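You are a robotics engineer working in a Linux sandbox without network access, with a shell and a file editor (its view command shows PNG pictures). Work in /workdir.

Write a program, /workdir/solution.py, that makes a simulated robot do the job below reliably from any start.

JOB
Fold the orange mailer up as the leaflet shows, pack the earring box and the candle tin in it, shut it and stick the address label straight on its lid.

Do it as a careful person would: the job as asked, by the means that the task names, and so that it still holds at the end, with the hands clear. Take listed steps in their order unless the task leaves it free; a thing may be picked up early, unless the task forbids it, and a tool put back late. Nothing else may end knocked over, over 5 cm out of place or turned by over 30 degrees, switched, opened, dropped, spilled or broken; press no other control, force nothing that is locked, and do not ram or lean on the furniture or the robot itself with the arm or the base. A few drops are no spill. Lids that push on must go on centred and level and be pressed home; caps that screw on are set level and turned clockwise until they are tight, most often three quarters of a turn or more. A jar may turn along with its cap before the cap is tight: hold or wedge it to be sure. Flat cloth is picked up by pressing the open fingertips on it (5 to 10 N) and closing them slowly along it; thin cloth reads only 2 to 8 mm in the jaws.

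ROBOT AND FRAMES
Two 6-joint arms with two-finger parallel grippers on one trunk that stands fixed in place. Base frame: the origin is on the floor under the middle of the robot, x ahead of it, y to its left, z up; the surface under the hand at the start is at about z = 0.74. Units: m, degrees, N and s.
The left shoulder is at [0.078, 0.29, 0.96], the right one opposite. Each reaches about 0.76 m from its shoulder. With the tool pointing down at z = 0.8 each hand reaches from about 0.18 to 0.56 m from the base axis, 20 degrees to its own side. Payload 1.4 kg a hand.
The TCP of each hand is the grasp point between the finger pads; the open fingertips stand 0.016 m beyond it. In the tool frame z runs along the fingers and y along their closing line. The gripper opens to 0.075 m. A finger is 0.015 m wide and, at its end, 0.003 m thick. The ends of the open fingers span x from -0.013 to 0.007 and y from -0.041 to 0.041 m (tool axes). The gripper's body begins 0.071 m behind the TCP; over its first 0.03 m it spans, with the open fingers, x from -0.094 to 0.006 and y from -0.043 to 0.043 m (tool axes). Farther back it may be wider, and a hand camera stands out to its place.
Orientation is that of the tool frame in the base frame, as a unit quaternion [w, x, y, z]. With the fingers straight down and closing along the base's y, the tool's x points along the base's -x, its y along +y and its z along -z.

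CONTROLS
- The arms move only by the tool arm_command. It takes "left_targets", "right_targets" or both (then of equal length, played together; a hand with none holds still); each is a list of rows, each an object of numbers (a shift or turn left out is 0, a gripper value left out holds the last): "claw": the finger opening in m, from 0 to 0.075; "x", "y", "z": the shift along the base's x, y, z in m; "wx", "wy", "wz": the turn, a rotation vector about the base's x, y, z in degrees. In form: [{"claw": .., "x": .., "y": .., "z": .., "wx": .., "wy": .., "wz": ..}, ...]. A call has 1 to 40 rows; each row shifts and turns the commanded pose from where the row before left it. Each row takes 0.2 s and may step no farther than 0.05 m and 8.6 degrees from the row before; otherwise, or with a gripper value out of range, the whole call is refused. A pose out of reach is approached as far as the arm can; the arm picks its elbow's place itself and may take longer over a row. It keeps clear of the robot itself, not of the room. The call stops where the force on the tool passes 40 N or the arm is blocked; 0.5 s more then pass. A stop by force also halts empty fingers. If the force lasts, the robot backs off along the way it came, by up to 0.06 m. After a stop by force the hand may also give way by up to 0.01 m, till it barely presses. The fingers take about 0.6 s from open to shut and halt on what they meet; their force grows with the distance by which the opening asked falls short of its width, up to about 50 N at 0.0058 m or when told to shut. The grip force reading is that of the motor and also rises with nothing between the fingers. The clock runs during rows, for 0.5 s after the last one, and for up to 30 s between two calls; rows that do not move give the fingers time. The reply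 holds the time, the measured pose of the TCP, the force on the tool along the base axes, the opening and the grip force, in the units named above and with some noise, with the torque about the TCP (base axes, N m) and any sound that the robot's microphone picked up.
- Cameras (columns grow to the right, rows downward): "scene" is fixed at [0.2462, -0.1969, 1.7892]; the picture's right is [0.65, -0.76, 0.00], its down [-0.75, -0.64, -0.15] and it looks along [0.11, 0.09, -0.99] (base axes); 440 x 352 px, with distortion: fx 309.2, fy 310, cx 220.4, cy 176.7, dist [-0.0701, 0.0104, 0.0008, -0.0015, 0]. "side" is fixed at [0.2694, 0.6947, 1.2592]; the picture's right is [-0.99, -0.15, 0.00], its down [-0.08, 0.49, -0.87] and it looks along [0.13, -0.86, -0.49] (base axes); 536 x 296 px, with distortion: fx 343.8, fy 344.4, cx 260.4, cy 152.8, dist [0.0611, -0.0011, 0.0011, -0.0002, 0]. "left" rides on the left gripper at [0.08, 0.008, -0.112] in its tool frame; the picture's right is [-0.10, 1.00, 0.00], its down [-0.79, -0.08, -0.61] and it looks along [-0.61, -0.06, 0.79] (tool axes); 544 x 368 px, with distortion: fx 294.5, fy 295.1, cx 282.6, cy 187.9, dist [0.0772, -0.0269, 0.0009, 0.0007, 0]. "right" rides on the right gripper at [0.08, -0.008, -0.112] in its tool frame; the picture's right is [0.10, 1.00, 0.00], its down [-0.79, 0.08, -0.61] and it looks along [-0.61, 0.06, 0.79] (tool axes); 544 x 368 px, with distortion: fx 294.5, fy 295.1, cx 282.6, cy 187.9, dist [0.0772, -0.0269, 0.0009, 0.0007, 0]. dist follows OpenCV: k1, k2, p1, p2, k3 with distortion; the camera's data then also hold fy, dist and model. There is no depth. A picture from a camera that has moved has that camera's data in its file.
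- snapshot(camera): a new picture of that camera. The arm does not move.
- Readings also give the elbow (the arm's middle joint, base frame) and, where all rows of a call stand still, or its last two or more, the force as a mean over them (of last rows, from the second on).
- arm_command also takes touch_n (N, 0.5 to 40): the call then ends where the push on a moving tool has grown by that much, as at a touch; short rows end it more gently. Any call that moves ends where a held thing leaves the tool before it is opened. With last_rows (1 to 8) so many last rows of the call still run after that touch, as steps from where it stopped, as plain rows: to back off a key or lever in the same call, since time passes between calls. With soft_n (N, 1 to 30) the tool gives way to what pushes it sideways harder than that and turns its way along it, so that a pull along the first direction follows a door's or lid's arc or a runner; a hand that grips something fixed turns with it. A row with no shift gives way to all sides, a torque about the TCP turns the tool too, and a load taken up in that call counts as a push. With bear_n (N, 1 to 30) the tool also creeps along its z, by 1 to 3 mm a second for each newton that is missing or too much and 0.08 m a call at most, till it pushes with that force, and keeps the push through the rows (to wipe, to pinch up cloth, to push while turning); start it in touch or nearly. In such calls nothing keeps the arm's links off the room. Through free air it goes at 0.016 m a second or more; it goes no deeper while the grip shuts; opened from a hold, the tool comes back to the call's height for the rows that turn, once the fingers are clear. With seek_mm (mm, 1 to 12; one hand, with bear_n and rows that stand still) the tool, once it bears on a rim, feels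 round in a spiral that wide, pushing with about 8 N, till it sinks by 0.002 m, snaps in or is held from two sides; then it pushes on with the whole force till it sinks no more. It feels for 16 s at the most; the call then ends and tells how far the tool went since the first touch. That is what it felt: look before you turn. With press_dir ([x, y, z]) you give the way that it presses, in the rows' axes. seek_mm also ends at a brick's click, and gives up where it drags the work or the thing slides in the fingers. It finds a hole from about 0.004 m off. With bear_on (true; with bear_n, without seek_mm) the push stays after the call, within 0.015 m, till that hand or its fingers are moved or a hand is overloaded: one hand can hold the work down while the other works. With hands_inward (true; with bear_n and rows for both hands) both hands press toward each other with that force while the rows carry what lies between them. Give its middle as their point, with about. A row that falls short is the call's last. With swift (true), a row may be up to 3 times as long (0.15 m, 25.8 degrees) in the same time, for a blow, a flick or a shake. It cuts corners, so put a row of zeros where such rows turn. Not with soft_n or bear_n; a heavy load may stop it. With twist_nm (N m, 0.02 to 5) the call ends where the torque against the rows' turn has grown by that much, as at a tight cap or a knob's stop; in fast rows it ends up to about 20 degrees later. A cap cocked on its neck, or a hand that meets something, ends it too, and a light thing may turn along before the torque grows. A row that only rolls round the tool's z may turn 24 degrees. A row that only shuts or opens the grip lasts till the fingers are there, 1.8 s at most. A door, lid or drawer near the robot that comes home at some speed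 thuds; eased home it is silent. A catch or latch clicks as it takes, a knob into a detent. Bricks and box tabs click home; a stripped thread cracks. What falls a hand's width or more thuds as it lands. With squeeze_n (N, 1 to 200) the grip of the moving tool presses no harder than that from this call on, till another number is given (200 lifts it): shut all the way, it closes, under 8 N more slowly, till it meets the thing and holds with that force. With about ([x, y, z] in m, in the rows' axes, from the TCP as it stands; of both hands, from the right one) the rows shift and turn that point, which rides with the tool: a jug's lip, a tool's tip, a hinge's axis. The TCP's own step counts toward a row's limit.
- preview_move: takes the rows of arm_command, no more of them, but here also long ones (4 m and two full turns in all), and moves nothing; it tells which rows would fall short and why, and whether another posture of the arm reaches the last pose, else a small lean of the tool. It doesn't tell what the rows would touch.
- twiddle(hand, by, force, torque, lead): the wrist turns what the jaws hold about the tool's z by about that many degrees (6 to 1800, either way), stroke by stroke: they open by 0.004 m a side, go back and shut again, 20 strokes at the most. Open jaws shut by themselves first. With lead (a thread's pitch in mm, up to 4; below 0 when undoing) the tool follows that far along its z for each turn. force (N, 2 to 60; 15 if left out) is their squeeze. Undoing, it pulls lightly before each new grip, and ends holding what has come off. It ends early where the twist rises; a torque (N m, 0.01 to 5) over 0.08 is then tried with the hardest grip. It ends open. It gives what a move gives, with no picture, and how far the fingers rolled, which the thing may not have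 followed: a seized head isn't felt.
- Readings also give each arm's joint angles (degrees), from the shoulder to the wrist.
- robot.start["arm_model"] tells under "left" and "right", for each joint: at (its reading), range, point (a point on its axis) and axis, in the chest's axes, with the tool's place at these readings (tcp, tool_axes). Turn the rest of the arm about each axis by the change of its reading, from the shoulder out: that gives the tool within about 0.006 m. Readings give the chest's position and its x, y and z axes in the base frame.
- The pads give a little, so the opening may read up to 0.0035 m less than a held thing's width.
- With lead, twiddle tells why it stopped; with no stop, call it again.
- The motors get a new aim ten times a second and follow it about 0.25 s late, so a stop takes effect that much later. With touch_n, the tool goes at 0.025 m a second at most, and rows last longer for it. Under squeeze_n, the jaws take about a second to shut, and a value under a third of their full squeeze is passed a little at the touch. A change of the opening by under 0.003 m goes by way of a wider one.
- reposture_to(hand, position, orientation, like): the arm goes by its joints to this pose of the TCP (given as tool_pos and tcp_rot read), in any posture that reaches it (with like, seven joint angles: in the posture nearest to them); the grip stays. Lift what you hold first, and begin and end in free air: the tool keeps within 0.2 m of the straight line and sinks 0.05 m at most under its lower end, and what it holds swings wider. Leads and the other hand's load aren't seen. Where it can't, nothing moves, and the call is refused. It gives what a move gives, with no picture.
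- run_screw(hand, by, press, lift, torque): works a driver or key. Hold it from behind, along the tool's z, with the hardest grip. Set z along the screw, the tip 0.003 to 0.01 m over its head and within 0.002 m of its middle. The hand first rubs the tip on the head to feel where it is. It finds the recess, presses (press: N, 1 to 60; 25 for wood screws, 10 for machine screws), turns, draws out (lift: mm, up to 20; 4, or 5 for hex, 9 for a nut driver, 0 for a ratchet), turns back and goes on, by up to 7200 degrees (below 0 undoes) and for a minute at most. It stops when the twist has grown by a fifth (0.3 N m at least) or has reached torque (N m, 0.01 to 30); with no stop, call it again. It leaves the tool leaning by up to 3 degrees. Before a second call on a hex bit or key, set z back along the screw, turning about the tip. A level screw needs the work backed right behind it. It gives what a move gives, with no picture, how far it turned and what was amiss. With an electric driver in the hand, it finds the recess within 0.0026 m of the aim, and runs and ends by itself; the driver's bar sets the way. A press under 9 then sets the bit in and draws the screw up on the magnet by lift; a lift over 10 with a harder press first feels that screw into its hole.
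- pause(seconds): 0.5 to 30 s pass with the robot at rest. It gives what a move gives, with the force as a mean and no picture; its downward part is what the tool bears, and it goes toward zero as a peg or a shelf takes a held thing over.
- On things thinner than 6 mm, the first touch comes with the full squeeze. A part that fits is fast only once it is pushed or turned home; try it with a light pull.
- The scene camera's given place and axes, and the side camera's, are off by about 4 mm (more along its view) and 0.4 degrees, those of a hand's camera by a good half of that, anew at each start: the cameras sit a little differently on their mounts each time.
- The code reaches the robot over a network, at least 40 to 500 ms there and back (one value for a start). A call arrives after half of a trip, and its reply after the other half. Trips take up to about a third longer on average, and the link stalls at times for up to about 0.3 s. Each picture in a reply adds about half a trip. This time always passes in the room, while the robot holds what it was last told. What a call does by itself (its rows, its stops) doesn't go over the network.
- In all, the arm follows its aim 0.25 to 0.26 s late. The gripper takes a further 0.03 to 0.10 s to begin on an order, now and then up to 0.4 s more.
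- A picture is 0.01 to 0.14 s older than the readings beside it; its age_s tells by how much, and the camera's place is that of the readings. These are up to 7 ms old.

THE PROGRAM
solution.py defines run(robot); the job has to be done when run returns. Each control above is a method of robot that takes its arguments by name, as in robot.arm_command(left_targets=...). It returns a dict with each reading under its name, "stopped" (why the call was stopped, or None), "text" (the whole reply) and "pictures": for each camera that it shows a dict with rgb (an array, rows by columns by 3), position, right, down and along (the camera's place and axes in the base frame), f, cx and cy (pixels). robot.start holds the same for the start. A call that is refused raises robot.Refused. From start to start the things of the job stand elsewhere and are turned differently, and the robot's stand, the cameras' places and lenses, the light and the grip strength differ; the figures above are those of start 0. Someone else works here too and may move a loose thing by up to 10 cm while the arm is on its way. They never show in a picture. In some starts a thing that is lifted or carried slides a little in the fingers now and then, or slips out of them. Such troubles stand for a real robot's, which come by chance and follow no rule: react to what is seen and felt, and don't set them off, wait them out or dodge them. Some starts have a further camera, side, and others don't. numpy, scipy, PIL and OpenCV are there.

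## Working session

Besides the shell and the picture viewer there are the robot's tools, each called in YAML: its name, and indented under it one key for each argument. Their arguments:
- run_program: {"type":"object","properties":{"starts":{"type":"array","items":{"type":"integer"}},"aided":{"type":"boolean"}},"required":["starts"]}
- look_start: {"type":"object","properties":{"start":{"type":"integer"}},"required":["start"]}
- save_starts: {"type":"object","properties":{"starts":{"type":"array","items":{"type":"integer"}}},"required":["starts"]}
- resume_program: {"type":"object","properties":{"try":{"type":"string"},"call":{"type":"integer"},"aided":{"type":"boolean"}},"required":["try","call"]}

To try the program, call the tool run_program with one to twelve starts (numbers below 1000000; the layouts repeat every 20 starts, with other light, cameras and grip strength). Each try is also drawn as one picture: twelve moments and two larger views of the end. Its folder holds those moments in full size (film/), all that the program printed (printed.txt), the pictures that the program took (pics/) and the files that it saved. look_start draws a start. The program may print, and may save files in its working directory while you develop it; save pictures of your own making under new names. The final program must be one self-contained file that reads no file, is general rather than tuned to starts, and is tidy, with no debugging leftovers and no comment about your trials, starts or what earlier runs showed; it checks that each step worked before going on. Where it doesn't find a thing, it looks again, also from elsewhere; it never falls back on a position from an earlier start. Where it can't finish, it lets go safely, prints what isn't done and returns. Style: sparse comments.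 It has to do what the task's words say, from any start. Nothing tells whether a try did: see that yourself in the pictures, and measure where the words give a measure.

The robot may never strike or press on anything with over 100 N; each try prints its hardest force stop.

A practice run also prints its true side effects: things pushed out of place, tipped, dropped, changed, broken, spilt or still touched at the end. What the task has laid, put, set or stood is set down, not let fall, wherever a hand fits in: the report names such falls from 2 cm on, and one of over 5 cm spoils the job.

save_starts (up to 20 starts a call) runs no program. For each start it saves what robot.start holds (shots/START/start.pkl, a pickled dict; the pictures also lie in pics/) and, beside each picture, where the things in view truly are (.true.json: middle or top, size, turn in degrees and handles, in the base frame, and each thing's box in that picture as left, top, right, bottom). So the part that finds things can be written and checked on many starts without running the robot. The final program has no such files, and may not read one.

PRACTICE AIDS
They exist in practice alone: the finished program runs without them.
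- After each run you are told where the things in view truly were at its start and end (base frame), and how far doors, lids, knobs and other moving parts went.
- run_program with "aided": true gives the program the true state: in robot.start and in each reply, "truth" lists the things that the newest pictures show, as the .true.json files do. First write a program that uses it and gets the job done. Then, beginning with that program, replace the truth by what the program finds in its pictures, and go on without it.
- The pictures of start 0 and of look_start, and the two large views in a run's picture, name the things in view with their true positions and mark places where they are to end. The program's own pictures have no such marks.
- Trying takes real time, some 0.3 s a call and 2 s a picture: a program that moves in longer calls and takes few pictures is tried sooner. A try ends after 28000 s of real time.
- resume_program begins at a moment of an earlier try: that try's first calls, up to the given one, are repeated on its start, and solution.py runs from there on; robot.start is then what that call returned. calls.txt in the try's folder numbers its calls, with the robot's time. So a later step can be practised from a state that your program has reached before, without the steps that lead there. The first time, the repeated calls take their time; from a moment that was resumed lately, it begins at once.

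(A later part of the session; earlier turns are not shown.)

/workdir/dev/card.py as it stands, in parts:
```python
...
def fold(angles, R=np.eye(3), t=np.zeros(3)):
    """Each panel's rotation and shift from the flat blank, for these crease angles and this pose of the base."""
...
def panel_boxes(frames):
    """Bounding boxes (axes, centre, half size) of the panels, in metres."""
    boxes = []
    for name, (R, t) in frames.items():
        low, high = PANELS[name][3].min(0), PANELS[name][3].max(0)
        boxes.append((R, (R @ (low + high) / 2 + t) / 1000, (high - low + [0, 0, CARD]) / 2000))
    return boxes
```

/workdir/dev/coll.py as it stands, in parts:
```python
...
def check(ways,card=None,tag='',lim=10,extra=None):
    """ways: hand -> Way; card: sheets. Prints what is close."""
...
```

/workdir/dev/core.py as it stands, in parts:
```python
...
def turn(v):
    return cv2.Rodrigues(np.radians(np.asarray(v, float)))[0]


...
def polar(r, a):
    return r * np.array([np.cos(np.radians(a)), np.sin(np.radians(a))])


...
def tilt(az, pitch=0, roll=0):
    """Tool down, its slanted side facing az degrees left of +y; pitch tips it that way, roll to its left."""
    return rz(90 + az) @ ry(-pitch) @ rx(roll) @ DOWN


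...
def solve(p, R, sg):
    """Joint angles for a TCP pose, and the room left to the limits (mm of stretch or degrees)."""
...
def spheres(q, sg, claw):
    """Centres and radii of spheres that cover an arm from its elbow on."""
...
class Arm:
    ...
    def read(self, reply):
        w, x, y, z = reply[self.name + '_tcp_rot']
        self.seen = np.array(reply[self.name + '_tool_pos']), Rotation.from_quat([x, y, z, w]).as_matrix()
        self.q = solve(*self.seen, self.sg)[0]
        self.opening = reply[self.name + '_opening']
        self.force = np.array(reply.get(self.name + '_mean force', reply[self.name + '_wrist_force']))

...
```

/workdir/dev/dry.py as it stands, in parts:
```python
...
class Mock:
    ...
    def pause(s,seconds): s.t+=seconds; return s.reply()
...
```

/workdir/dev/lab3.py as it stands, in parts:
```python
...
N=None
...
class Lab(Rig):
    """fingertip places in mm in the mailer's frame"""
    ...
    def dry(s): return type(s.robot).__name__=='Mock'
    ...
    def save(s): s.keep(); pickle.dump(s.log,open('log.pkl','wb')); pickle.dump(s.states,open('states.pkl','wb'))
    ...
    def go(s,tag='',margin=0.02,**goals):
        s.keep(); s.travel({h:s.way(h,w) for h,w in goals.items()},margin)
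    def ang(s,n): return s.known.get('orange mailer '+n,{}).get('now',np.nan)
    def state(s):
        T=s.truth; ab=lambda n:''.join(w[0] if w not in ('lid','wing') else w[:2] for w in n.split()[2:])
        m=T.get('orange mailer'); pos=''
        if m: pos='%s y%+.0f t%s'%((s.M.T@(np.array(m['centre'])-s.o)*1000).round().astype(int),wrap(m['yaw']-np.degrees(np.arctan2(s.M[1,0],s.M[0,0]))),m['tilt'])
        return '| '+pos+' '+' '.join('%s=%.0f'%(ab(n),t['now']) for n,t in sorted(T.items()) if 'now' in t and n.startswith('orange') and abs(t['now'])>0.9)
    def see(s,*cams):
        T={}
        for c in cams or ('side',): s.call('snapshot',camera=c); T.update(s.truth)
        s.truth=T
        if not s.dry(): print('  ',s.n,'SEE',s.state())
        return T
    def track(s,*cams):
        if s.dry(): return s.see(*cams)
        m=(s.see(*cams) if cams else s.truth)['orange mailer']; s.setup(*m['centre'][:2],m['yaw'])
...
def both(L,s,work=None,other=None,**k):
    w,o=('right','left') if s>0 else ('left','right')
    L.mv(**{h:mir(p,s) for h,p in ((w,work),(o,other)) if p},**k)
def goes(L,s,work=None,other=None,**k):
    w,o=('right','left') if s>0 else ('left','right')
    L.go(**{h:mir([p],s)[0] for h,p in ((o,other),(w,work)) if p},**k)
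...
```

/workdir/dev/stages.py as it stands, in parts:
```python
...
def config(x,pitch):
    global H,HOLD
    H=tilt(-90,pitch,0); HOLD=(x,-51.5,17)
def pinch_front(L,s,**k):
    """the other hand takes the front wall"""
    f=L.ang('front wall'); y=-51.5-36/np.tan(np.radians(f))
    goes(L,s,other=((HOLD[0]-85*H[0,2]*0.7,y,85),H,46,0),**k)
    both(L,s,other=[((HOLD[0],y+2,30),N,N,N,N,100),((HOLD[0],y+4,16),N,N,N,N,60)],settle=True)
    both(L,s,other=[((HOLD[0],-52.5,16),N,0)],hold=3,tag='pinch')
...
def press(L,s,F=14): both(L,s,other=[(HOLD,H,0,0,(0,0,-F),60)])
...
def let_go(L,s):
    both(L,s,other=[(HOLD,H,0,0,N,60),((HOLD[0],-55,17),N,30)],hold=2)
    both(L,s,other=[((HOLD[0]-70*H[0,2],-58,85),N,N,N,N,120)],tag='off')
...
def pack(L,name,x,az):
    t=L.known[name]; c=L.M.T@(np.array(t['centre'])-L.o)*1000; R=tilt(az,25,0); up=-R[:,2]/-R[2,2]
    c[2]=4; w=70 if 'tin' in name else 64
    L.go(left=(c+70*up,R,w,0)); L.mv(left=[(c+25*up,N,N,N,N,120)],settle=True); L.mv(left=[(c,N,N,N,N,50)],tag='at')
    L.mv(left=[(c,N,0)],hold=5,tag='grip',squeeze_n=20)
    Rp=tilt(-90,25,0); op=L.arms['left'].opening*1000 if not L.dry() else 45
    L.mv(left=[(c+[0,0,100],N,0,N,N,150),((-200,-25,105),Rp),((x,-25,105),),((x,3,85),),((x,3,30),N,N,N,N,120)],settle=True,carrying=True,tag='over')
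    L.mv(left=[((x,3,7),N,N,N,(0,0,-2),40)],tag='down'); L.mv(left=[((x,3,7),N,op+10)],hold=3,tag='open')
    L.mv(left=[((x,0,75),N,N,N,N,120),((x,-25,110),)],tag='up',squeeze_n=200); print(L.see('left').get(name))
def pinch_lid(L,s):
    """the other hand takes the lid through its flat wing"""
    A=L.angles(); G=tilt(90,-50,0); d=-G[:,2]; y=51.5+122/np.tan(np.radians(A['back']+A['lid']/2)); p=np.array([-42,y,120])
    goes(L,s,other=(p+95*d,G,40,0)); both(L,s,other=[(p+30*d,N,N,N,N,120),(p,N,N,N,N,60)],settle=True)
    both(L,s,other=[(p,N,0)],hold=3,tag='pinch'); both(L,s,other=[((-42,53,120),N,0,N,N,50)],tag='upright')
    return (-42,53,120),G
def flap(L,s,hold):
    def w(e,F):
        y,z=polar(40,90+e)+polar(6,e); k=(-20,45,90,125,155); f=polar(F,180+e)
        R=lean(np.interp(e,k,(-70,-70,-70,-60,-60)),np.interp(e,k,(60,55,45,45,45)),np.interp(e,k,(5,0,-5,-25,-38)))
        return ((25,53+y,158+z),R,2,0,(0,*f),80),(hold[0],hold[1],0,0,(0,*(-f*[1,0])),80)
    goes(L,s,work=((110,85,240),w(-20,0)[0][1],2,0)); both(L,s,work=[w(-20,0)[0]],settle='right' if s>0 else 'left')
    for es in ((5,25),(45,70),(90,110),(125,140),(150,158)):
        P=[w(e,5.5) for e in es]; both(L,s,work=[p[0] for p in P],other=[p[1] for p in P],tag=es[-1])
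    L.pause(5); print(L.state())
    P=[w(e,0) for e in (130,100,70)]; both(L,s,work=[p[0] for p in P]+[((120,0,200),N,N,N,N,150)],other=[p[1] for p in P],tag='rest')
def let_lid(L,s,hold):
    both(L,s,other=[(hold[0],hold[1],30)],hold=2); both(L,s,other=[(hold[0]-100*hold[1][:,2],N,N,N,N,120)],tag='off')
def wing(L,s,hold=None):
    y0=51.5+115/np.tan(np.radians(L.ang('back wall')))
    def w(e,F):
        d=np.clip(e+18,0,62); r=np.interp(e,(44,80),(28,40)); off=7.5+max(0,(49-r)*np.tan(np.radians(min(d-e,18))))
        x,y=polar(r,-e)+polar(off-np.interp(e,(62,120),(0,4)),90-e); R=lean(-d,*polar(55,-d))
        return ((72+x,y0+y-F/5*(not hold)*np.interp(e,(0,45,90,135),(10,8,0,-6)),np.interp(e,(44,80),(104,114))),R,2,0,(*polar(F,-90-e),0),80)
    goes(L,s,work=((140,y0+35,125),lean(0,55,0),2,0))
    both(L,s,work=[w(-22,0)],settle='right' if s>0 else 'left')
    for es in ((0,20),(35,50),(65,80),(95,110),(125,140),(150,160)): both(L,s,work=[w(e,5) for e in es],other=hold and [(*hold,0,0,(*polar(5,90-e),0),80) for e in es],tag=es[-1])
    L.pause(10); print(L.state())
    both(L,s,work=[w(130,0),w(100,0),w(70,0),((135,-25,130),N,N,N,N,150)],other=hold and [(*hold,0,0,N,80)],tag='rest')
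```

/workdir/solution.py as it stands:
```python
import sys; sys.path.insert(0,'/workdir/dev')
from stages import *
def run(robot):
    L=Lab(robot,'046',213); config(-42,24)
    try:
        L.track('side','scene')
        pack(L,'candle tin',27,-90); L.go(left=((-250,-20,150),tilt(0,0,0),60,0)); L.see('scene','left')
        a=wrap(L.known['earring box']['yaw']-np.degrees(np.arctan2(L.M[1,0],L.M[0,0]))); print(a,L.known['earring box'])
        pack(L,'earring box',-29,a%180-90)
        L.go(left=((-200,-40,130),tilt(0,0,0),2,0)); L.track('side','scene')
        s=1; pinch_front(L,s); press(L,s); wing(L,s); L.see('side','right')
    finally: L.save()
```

```bash
cd /workdir/dev; cat > d5.py <<'E'
from stages import *
A={n:90 for n in PANELS if n not in('lid','flap','wing+','wing-','base')}; A['back']=86
for cx,cy,yaw in ((0.38,0.013,-86),(0.38,0.05,-90),(0.38,0.1,-70)):
    M=rz(yaw); o=np.array([cx,cy,TABLE]); pb=[np.array(v) for v in zip(*panel_boxes(fold(A,M,o*1000)))]
    for az,pi in ((-90,25),(-90,15),(-60,25),(-45,25),(-30,28),(0,28),(90,25),(60,25)):
      out=[]
      for x,y,z in ((27,0,5),(-29,0,5),(27,0,70),(-29,0,70)):
        W=Way(o+M@np.array([x,y,z])/1000,M@tilt(az,pi,0),0.055); q,r=solve(W.p,W.R,1); c,rad=spheres(q,1,0.055)
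        g=[gap((c[i:i+1]+[0,0,0],rad[i:i+1]),pb) if c[i,2]>0.765 else 1 for i in range(len(c))]
        out.append('%4d g%3d(%2d)'%(r,1000*min(g),np.argmin(g)))
      print(cx,cy,yaw,az,pi,out)
E
python d5.py
```

```text
0.38 0.013 -86 -90 25 ['  67 g-20(45)', '  65 g-25(45)', '  56 g  5( 7)', '  58 g  5( 7)']
0.38 0.013 -86 -90 15 ['  54 g-19(45)', '  59 g-24(45)', '  43 g  6( 7)', '  47 g  6( 7)']
0.38 0.013 -86 -60 25 ['  70 g-10(10)', '  59 g-10(10)', '  65 g -6(10)', '  63 g -6(10)']
0.38 0.013 -86 -45 25 ['  70 g-13(10)', '  58 g-13(10)', '  65 g -8(10)', '  62 g -8(10)']
0.38 0.013 -86 -30 28 ['  67 g -7(10)', '  55 g -7(10)', '  69 g -2(10)', '  59 g -2(10)']
0.38 0.013 -86 0 28 ['  65 g  0(18)', '  61 g -1( 7)', '  56 g 12(10)', '  63 g 12(21)']
0.38 0.013 -86 90 25 [' -26 g-14(45)', ' -21 g-21(45)', ' -26 g  5(18)', ' -21 g-10(45)']
0.38 0.013 -86 60 25 ['   3 g-10(21)', '   8 g-10(21)', '   3 g -6(21)', '   8 g -6(21)']
0.38 0.05 -90 -90 25 ['  67 g-27(45)', '  60 g-33(45)', '  55 g  5( 7)', '  56 g  5( 7)']
0.38 0.05 -90 -90 15 ['  57 g-26(45)', '  60 g-31(45)', '  45 g  6( 7)', '  48 g  6( 7)']
0.38 0.05 -90 -60 25 ['  63 g-10(10)', '  54 g-10(10)', '  66 g -6(10)', '  58 g -6(10)']
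0.38 0.05 -90 -45 25 ['  62 g-13(10)', '  53 g-13(10)', '  66 g -8(10)', '  56 g -8(10)']
0.38 0.05 -90 -30 28 ['  58 g -7(10)', '  49 g -7(10)', '  62 g -2(10)', '  52 g -2(10)']
0.38 0.05 -90 0 28 ['  64 g  0(18)', '  53 g -1( 7)', '  63 g 12(10)', '  57 g 12(21)']
0.38 0.05 -90 90 25 [' -19 g-17(45)', ' -13 g-28(45)', ' -19 g  5(18)', ' -13 g-11(45)']
0.38 0.05 -90 60 25 ['  10 g-10(21)', '  16 g-10(21)', '  10 g -6(21)', '  16 g -6(21)']
0.38 0.1 -70 -90 25 ['  59 g-14(45)', '  48 g-20(45)', '  63 g  5( 7)', '  52 g  5( 7)']
0.38 0.1 -70 -90 15 ['  63 g-12(45)', '  57 g-19(45)', '  51 g  6( 7)', '  55 g  6( 7)']
0.38 0.1 -70 -60 25 ['  55 g-10(10)', '  44 g-10(10)', '  59 g -6(10)', '  48 g -6(10)']
0.38 0.1 -70 -45 25 ['  55 g-13(10)', '  43 g-13(10)', '  59 g -8(10)', '  47 g -8(10)']
0.38 0.1 -70 -30 28 ['  54 g -7(10)', '  41 g -7(10)', '  57 g -2(10)', '  45 g -2(10)']
0.38 0.1 -70 0 28 ['  60 g  0(18)', '  48 g -1( 7)', '  58 g 12(21)', '  52 g 12(21)']
0.38 0.1 -70 90 25 [' -31 g-10(45)', ' -27 g-16(45)', ' -31 g  5(18)', ' -27 g -6(45)']
0.38 0.1 -70 60 25 ['  -3 g-10(21)', '   1 g-10(21)', '  -3 g -6(21)', '   1 g -6(21)']
```

```bash
cd /workdir; sed -i "s/Rp=tilt(-90,25,0)/Rp=tilt(0,25,0)/; s/((-200,-25,105),Rp),((x,-25,105),),((x,3,85),),((x,3,30),/((-200,-15,95),Rp),((x,-15,95),),((x,3,70),),((x,4,28),/; s/((x,3,7),/((x,5,7),/g; s/op+10/op+7/; s/((x,0,75),N,N,N,N,120),((x,-25,110),)/((x,0,65),N,N,N,N,120),((x,-25,100),)/" dev/stages.py; sed -i "s/'candle tin',27,-90/'candle tin',28,-60/; s/'earring box',-29/'earring box',-31/" solution.py; cd dev; python dry.py
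```

```text
{'name': 'candle tin', 'centre': [0.451, 0.268, 0.748], 'size': [0.047, 0.047, 0.017], 'yaw': -139.0, 'tilt': 0, 'foot_top_z': [0.74, 0.757]}
-41.0 {'name': 'earring box', 'centre': [0.351, 0.301, 0.748], 'size': [0.056, 0.04, 0.017], 'yaw': -130.0, 'tilt': 0, 'foot_top_z': [0.74, 0.757]}
{'name': 'earring box', 'centre': [0.351, 0.301, 0.748], 'size': [0.056, 0.04, 0.017], 'yaw': -130.0, 'tilt': 0, 'foot_top_z': [0.74, 0.757]}
| [-3  1  1] y+3 t0 bw=84 fw=90 lbe=89 lfe=89 liw=86 lliwi=-1 low=90 lwt=93 li=-1 rbe=89 rfe=89 riw=88 rliwi=-1 row=90 rwt=91
dry ok: 84 s robot, 1 s cpu
```

resume_program:
  try: "046_start17"
  call: 213
  aided: true

```text
start 17: the program ran to its end; ended at 490 s after 58 calls; force stops 0; side effects: order box front is still touched; picture: runs/047_start17/film.png
truly, at the start (base frame, m): orange mailer middle [0.376, -0.01, 0.741], turned -97.0 degrees; earring box middle [0.351, 0.301, 0.748], turned -130.0 degrees; orange mailer inside top [0.38, -0.011, 0.743], turned -97.0 degrees; candle tin middle [0.451, 0.268, 0.748], turned -139.0 degrees; address label middle [0.388, -0.325, 0.815], turned -88.0 degrees; orange mailer right front ear middle [0.285, -0.102, 0.741], turned to -0.0 degrees (shut 90.0, open 0.0); orange mailer front wall middle [0.296, 0.0, 0.741], turned to 0.0 degrees (shut 90.0, open 0.0); orange mailer right outer wall middle [0.362, -0.122, 0.741], turned to -0.0 degrees (shut 90.0, open 0.0); orange mailer right wall top middle [0.358, -0.154, 0.741], turned to -0.0 degrees (shut 90.0, open 0.0); orange mailer right inner wall middle [0.354, -0.185, 0.741], turned to -0.0 degrees (shut 90.0, open 0.0); orange mailer left inner wall middle [0.398, 0.165, 0.741], turned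 to -0.0 degrees (shut 90.0, open 0.0); orange mailer left wall top middle [0.394, 0.134, 0.741], turned to -0.0 degrees (shut 90.0, open 0.0); orange mailer left front ear middle [0.31, 0.101, 0.741], turned to -0.0 degrees (shut 90.0, open 0.0); orange mailer left outer wall middle [0.39, 0.102, 0.741], turned to -0.0 degrees (shut 90.0, open 0.0); orange mailer right back ear middle [0.442, -0.121, 0.741], turned to 0.0 degrees (shut 90.0, open 0.0); orange mailer back wall middle [0.456, -0.02, 0.741], turned to -0.0 degrees (shut 90.0, open 0.0)
truly, at the end (base frame, m): orange mailer middle [0.386, 0.015, 0.741], turned -86.0 degrees; earring box middle [0.353, 0.376, 0.748], turned -129.0 degrees; orange mailer inside top [0.39, 0.015, 0.743], turned -86.0 degrees; candle tin middle [0.392, -0.006, 0.751], turned -79.0 degrees; address label middle [0.388, -0.325, 0.815], turned -88.0 degrees; orange mailer front wall middle [0.334, 0.011, 0.77], turned to 89.0 degrees (shut 90.0, open 0.0); orange mailer left inner wall middle [0.381, 0.091, 0.771], turned to 86.5 degrees (shut 90.0, open 0.0); orange mailer left outer wall middle [0.38, 0.098, 0.771], turned to 89.5 degrees (shut 90.0, open 0.0); orange mailer left wall top middle [0.38, 0.095, 0.799], turned to 92.8 degrees (shut 90.0, open 0.0); orange mailer right lid wing middle [0.437, -0.064, 0.851], turned to 61.1 degrees (shut 90.0, open 0.0); orange mailer right wall top middle [0.392, -0.065, 0.8], turned to 90.4 degrees (shut 90.0, open 0.0); orange mailer back wall middle [0.441, 0.019, 0.771], turned to 84.3 degrees (shut 90.0, open 0.0); orange mailer right front ear middle [0.363, -0.067, 0.769], turned to 89.4 degrees (shut 90.0, open 0.0); orange mailer right outer wall middle [0.392, -0.068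, 0.771], turned to 89.5 degrees (shut 90.0, open 0.0); orange mailer right inner wall middle [0.392, -0.061, 0.771], turned to 88.9 degrees (shut 90.0, open 0.0); orange mailer left lid wing middle [0.443, 0.113, 0.849], turned to -1.3 degrees (shut 90.0, open 0.0)
truly, parts that move: orange mailer right front ear turns from 90 (shut) to 0 (open) degrees: -0 at the start, -0 to 89.4 on the way, 89.4 at the end; orange mailer front wall turns from 90 (shut) to 0 (open) degrees: 0 at the start, 0 to 91.3 on the way, 89 at the end; orange mailer right outer wall turns from 90 (shut) to 0 (open) degrees: -0 at the start, -0 to 89.9 on the way, 89.5 at the end; orange mailer right wall top turns from 90 (shut) to 0 (open) degrees: -0 at the start, -0 to 90.8 on the way, 90.4 at the end; orange mailer right inner wall turns from 90 (shut) to 0 (open) degrees: -0 at the start, -0 to 99.4 on the way, 88.9 at the end; orange mailer left inner wall turns from 90 (shut) to 0 (open) degrees: -0 at the start, -0 to 103.4 on the way, 86.5 at the end; orange mailer left wall top turns from 90 (shut) to 0 (open) degrees: -0 at the start, -0 to 93.4 on the way, 92.8 at the end; orange mailer left front ear turns from 90 (shut) to 0 (open) degrees: -0 at the start, -0 to 90 on the way, 89.4 at the end
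28] at [-31.3   4.   27.2] F [1 1 0] op 0.1 | [-1  0  1] y+0 t0 bw=84 fw=90 lbe=89 liw=86 lliwi=-1 low=90 lwt=93 li=-1 riw=88 row=90 rwt=91
243 down l cmd [-31   5   7] at [-34.3   3.2   6.6] F [ 0 -2  4] op 0.1 | [-1  0  1] y+0 t0 bw=84 fw=90 lbe=89 liw=86 low=90 lwt=93 li=-1 rbe=89 riw=88 row=90 rwt=91
244 open l cmd [-31   5   7] at [-32.9   6.2   7.4] F [-1 -1  1] op 7.9 | [-1  1  1] y+0 t0 bw=84 fw=90 lbe=89 liw=86 low=90 lwt=93 li=-1 rbe=89 riw=88 row=90 rwt=91
245 up l cmd [-31 -25 100] at [-29.3 -22.5  99.3] F [ 2  2 -1] op 7.9 | [-1  1  1] y+0 t0 bw=84 fw=90 lbe=89 liw=86 lliwi=-1 low=90 lwt=93 li=-1 riw=88 rwt=91
   246 SEE | [-1  1  1] y+0 t0 bw=84 fw=90 lbe=89 liw=86 lliwi=-1 low=90 lwt=93 li=-1 riw=88 rwt=91
{'name': 'earring box', 'centre': [0.353, 0.376, 0.748], 'size': [0.056, 0.04, 0.017], 'yaw': -129.0, 'tilt': 0, 'foot_top_z': [0.74, 0.757]}
   249 SEE | [-1  1  1] y+0 t0 lbe=89 liw=86 lliwi=-1 low=90 lwt=93 rbe=89 riw=88 rliwi=-1 row=90 rwt=91
255 pinch l cmd [-42 -52  16] at [-41.1 -49.9  17. ] F [1 2 0] op 2.2 | [-1  4  2] y+0 t0 bw=84 fw=90 lbe=89 liw=86 lliwi=-1 low=90 lwt=93 li=-1 riw=88 row=90 rwt=91
262 20 r cmd [103  57 104] at [ 96.3  46.2 102.9] F [ 1  5 -1] op 2.2 | [-1  4  2] y+0 t1 fw=90 lbe=90 liw=86 low=90 lwt=93 li=6 rbe=90 riw=89 rliwi=27 row=90 rwt=91
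263 50 r cmd [100  40 106] at [ 91.2  32.3 104.8] F [ 2  3 -2] op 2.2 | [-1  4  2] y+0 t1 fw=90 lbe=90 liw=86 low=90 lwt=93 li=5 rbe=90 riw=89 rliwi=57 row=90 rwt=91
264 80 r cmd [ 85  22 114] at [ 84.2  27.6 121.8] F [ 3  3 -2] op 2.2 | [-1  4  4] y+0 t2 fw=91 lbe=90 liw=86 low=90 lwt=93 li=3 rbe=90 riw=89 rliwi=74 row=90 rwt=91
265 110 r cmd [ 62  26 114] at [ 54.3  26.1 121.9] F [ 2 -2  0] op 2.5 | [-1  4  2] y+0 t0 fw=89 lbe=90 liw=86 low=90 lwt=93 li=-2 riw=89 rliwi=130 row=90 rwt=91
266 140 r cmd [ 44  40 114] at [ 38.5  49.8 131.4] F [ 2 -3  1] op 2.5 | [-1  4  1] y+0 t0 bw=84 fw=89 lbe=89 liw=86 low=90 lwt=93 li=-5 rbe=89 rliwi=148 rwt=90
267 160 r cmd [ 58  -9 114] at [ 54.7  10.3 138.5] F [-1  3 -3] op 2.7 | [-1  4  1] y+0 t0 bw=84 fw=89 lbe=89 liw=86 low=90 lwt=93 li=-2 riw=89 rliwi=80 rwt=90
| [-1  4  1] y+0 t0 bw=84 fw=89 lbe=89 liw=86 low=90 lwt=93 li=-2 riw=89 rliwi=79 rwt=90
269 rest r cmd [135 -25 130] at [133.4 -23.  134.5] F [ 0  3 -2] op 2.7 | [-1  4  1] y+0 t0 bw=84 fw=89 lbe=89 liw=86 low=90 lwt=93 rbe=89 riw=89 rliwi=61 row=90 rwt=90
   271 SEE | [-1  4  1] y+0 t0 bw=84 fw=89 lbe=89 liw=86 lliwi=-1 low=90 lwt=93 rfe=89 riw=89 rliwi=61 row=90 rwt=90
```

```bash
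cd /workdir; cut -c1-190 runs/047*/printed.txt | sed 's/lbe=.. //; s/lfe=.. //; s/rbe=.. //; s/rfe=.. //; s/low=90 //; s/row=90 //' | head -22
```

```text
   215 SEE | [-3  1  1] y+3 t0 fw=90 liw=86 lliwi=-1 lwt=93 riw=88 rliwi=-1 rwt=91
221 at l cmd [-249   88    4] at [-248.3   84.7    3.5] F [-1 -1  0] op 69.8 | [0 0 1] y+0 t0 liw=86 lliwi=-1 lwt=93 riw=88 rliwi=-1 rwt=91
222 grip l cmd [-249   88    4] at [-248.2   86.5    3.3] F [ 0 -2  1] op 45.6 | [0 0 1] y+0 t0 liw=86 lliwi=-1 lwt=93 riw=88 rliwi=-1 rwt=91
226 over l cmd [28  4 28] at [21.4  2.2 24.6] F [-2 -3  0] op 45.6 | [0 0 1] y+0 t0 bw=84 fw=90 liw=86 lwt=93 li=-1 riw=88 rwt=91
227 down l cmd [28  5  7] at [21.8  2.5  9. ] F [-1 -1  7] op 45.6 | [0 0 1] y+0 t0 bw=84 fw=90 liw=86 lwt=93 riw=88 rwt=91
228 open l cmd [28  5  7] at [21.5  3.5  8.3] F [-1 -2  2] op 52.4 | [-1  0  1] y+0 t0 bw=84 fw=90 liw=86 lwt=93 riw=88 rwt=91
229 up l cmd [ 28 -25 100] at [ 27.2 -24.2  99.6] F [3 2 0] op 52.8 | [-1  0  1] y+0 t0 bw=84 fw=90 liw=86 lwt=93 li=-1 riw=88 rliwi=-1 rwt=91
   230 SEE | [-1  0  1] y+0 t0 bw=84 fw=90 liw=86 lwt=93 li=-1 riw=88 rliwi=-1 rwt=91
{'name': 'candle tin', 'centre': [0.387, -0.007, 0.751], 'size': [0.047, 0.047, 0.017], 'yaw': -79.0, 'tilt': 0, 'foot_top_z': [0.743, 0.76]}
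   233 SEE | [-1  0  1] y+0 t0 liw=86 lliwi=-1 lwt=93 riw=88 rliwi=-1 rwt=91
-44.0 {'name': 'earring box', 'centre': [0.351, 0.301, 0.748], 'size': [0.056, 0.04, 0.017], 'yaw': -130.0, 'tilt': 0, 'foot_top_z': [0.74, 0.757]}
239 at l cmd [-289  -10    4] at [-290.9  -10.9    4.3] F [1 0 2] op 63.7 | [-1  0  1] y+0 t0 liw=86 lwt=93 riw=88 rliwi=-1 rwt=91
240 grip l cmd [-289  -10    4] at [-291.1  -11.8    2.7] F [ 0 -1  1] op 0.1 | [-1  0  1] y+0 t0 liw=86 lwt=93 riw=88 rliwi=-1 rwt=91
242 over l cmd [-31   4  28] at [-31.3   4.   27.2] F [1 1 0] op 0.1 | [-1  0  1] y+0 t0 bw=84 fw=90 liw=86 lliwi=-1 lwt=93 li=-1 riw=88 rwt=91
243 down l cmd [-31   5   7] at [-34.3   3.2   6.6] F [ 0 -2  4] op 0.1 | [-1  0  1] y+0 t0 bw=84 fw=90 liw=86 lwt=93 li=-1 riw=88 rwt=91
244 open l cmd [-31   5   7] at [-32.9   6.2   7.4] F [-1 -1  1] op 7.9 | [-1  1  1] y+0 t0 bw=84 fw=90 liw=86 lwt=93 li=-1 riw=88 rwt=91
245 up l cmd [-31 -25 100] at [-29.3 -22.5  99.3] F [ 2  2 -1] op 7.9 | [-1  1  1] y+0 t0 bw=84 fw=90 liw=86 lliwi=-1 lwt=93 li=-1 riw=88 rwt=91
   246 SEE | [-1  1  1] y+0 t0 bw=84 fw=90 liw=86 lliwi=-1 lwt=93 li=-1 riw=88 rwt=91
{'name': 'earring box', 'centre': [0.353, 0.376, 0.748], 'size': [0.056, 0.04, 0.017], 'yaw': -129.0, 'tilt': 0, 'foot_top_z': [0.74, 0.757]}
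   249 SEE | [-1  1  1] y+0 t0 liw=86 lliwi=-1 lwt=93 riw=88 rliwi=-1 rwt=91
255 pinch l cmd [-42 -52  16] at [-41.1 -49.9  17. ] F [1 2 0] op 2.2 | [-1  4  2] y+0 t0 bw=84 fw=90 liw=86 lliwi=-1 lwt=93 li=-1 riw=88 rwt=91
262 20 r cmd [103  57 104] at [ 96.3  46.2 102.9] F [ 1  5 -1] op 2.2 | [-1  4  2] y+0 t1 fw=90 liw=86 lwt=93 li=6 riw=89 rliwi=27 rwt=91
```

```bash
cd /workdir
python - <<'E'
s=open('/workdir/dev/stages.py').read()
s=s.replace("off=7.5+max(0,(49-r)*np.tan(np.radians(min(d-e,18))))","off=7.5+(49-r)*np.tan(np.radians(np.clip(d-e,0,18)))").replace("np.interp(e,(44,80),(104,114))","np.interp(e,(44,80),(104,107))")
s=s.replace("both(L,s,work=[w(e,5) for e in es],other=hold and [(*hold,0,0,(*polar(5,90-e),0),80) for e in es],tag=es[-1])","both(L,s,work=[w(e,np.interp(e,(60,110),(4.8,3.8))) for e in es],other=hold and [(*hold,0,0,(*polar(np.interp(e,(60,110),(4.8,3.8)),90-e),0),80) for e in es],tag=es[-1])")
s=s.replace("((5,25),(45,70),(90,110),(125,140),(150,158))","((5,25),(45,70),(90,110),(125,140))").replace("L.pause(5); print(L.state())","L.pause(15); print(L.state())")
s+='''def close(L,s):
    hinge=np.array([51.5,1.5])+polar(57.8,L.ang('back wall')); R0=tilt(90,30,0)
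    def v(th,b,w,F,rho,speed=60):
        y,z=hinge+polar(100-b,90+th)+polar(1.5,th)
        return ((15,y,z),turn((rho,0,0))@R0,w,-1,(0,*F),speed)
    th0=L.ang('back wall')+L.ang('lid')-90
    p=v(th0,10,26,(0,0),0); goes(L,s,work=(np.array(p[0])+[15,8,35],*p[1:4]))
    both(L,s,work=[(np.array(p[0])+[0,5,14],N,N,N,N,80)],settle='right' if s>0 else 'left',tag='over')
    both(L,s,work=[(np.array(p[0])+[0,2,0],N,N,N,(0,0,-2),40),v(th0,16,26,(0,-5),0)],tag='in')
    both(L,s,work=[v(0,20,26,(-3,-9),0)],tag=0)
    for th,F,rho in ((12,(-2,-9),0),(25,(-1,-7),0),(40,(0,-5),10),(52,(0,-4),22),(60,(0,-3.7),30),(68,(0,-3.5),36)):
        both(L,s,work=[v(th,26,26,F,rho)],tag=th)
    both(L,s,work=[v(70,26,50,(0,-4),25)],hold=1,tag='open')
    both(L,s,work=[v(80,26,56,(0,-5),5)],tag=80); both(L,s,work=[v(88,26,56,(0,-6),-10)],tag=88)
    both(L,s,work=[v(91,26,56,(0,-10),-15)],tag=91); L.pause(10); print(L.state())
    both(L,s,work=[v(88,26,56,(0,0),-15),((15,-25,120),N,N,N,N,60)],tag='off')
'''
open('/workdir/dev/stages.py','w').write(s)
E
cat > solution.py <<'E'
import sys; sys.path.insert(0,'/workdir/dev')
from stages import *
def run(robot):
    L=Lab(robot,'047',249); config(-42,24)
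    try:
        L.track('side','scene')
        hold=pinch_lid(L,1); L.track('side','right'); wing(L,1,hold); L.track('side','right'); flap(L,1,hold); let_lid(L,1,hold); L.track('side','left')
        if L.dry(): L.assume={'flap':80,'wing+':90}
        pinch_front(L,-1); press(L,-1); wing(L,-1); let_go(L,-1)
        if L.dry(): L.assume={'flap':80,'wing+':90,'wing-':90}
        L.go(right=((170,-80,130),tilt(0,0,0),2,0)); L.track('side','left'); close(L,-1); L.see('side','left')
    finally: L.save()
E
cd dev; python dry.py; python -c "
from stages import *
R=tilt(90,30,0); print(R@[0,1,0])"
```

```text
line 7 (pinch_lid 114) PALM left 2
line 7 (wing 137) PALM left 3
| [0 0 1] y+0 t0 bw=84 fw=90 lbe=89 lfe=89 liw=86 lliwi=-1 low=90 lwt=93 li=-1 rbe=89 rfe=89 riw=88 rliwi=-1 row=90 rwt=91
line 7 (wing 139) PALM left -2
line 7 (flap 124) PALM left 2
| [0 0 1] y+0 t0 bw=84 fw=90 lbe=89 lfe=89 liw=86 lliwi=-1 low=90 lwt=93 li=-1 rbe=89 rfe=89 riw=88 rliwi=-1 row=90 rwt=91
line 7 (flap 126) PALM left -1
line 9 (pinch_front 10) PALM right -4
line 9 (press 17) PALM right 3
line 9 (wing 135) PALM right -6
line 9 (wing 136) PALM right -6
line 9 (wing 137) PALM right -6
line 9 (wing 137) PALM left -2
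| [0 0 1] y+0 t0 bw=84 fw=90 lbe=89 lfe=89 liw=86 lliwi=-1 low=90 lwt=93 li=-1 rbe=89 rfe=89 riw=88 rliwi=-1 row=90 rwt=91
line 9 (wing 139) PALM right -6
line 9 (let_go 94) PALM right -1
line 11 (close 153) PALM left -1
line 11 (close 154) PALM left -0
| [0 0 1] y+0 t0 bw=84 fw=90 lbe=89 lfe=89 liw=86 lliwi=-1 low=90 lwt=93 li=-1 rbe=89 rfe=89 riw=88 rliwi=-1 row=90 rwt=91
line 11 (close 155) PALM left -13
dry ok: 161 s robot, 2 s cpu
[-0. -1.  0.]
```

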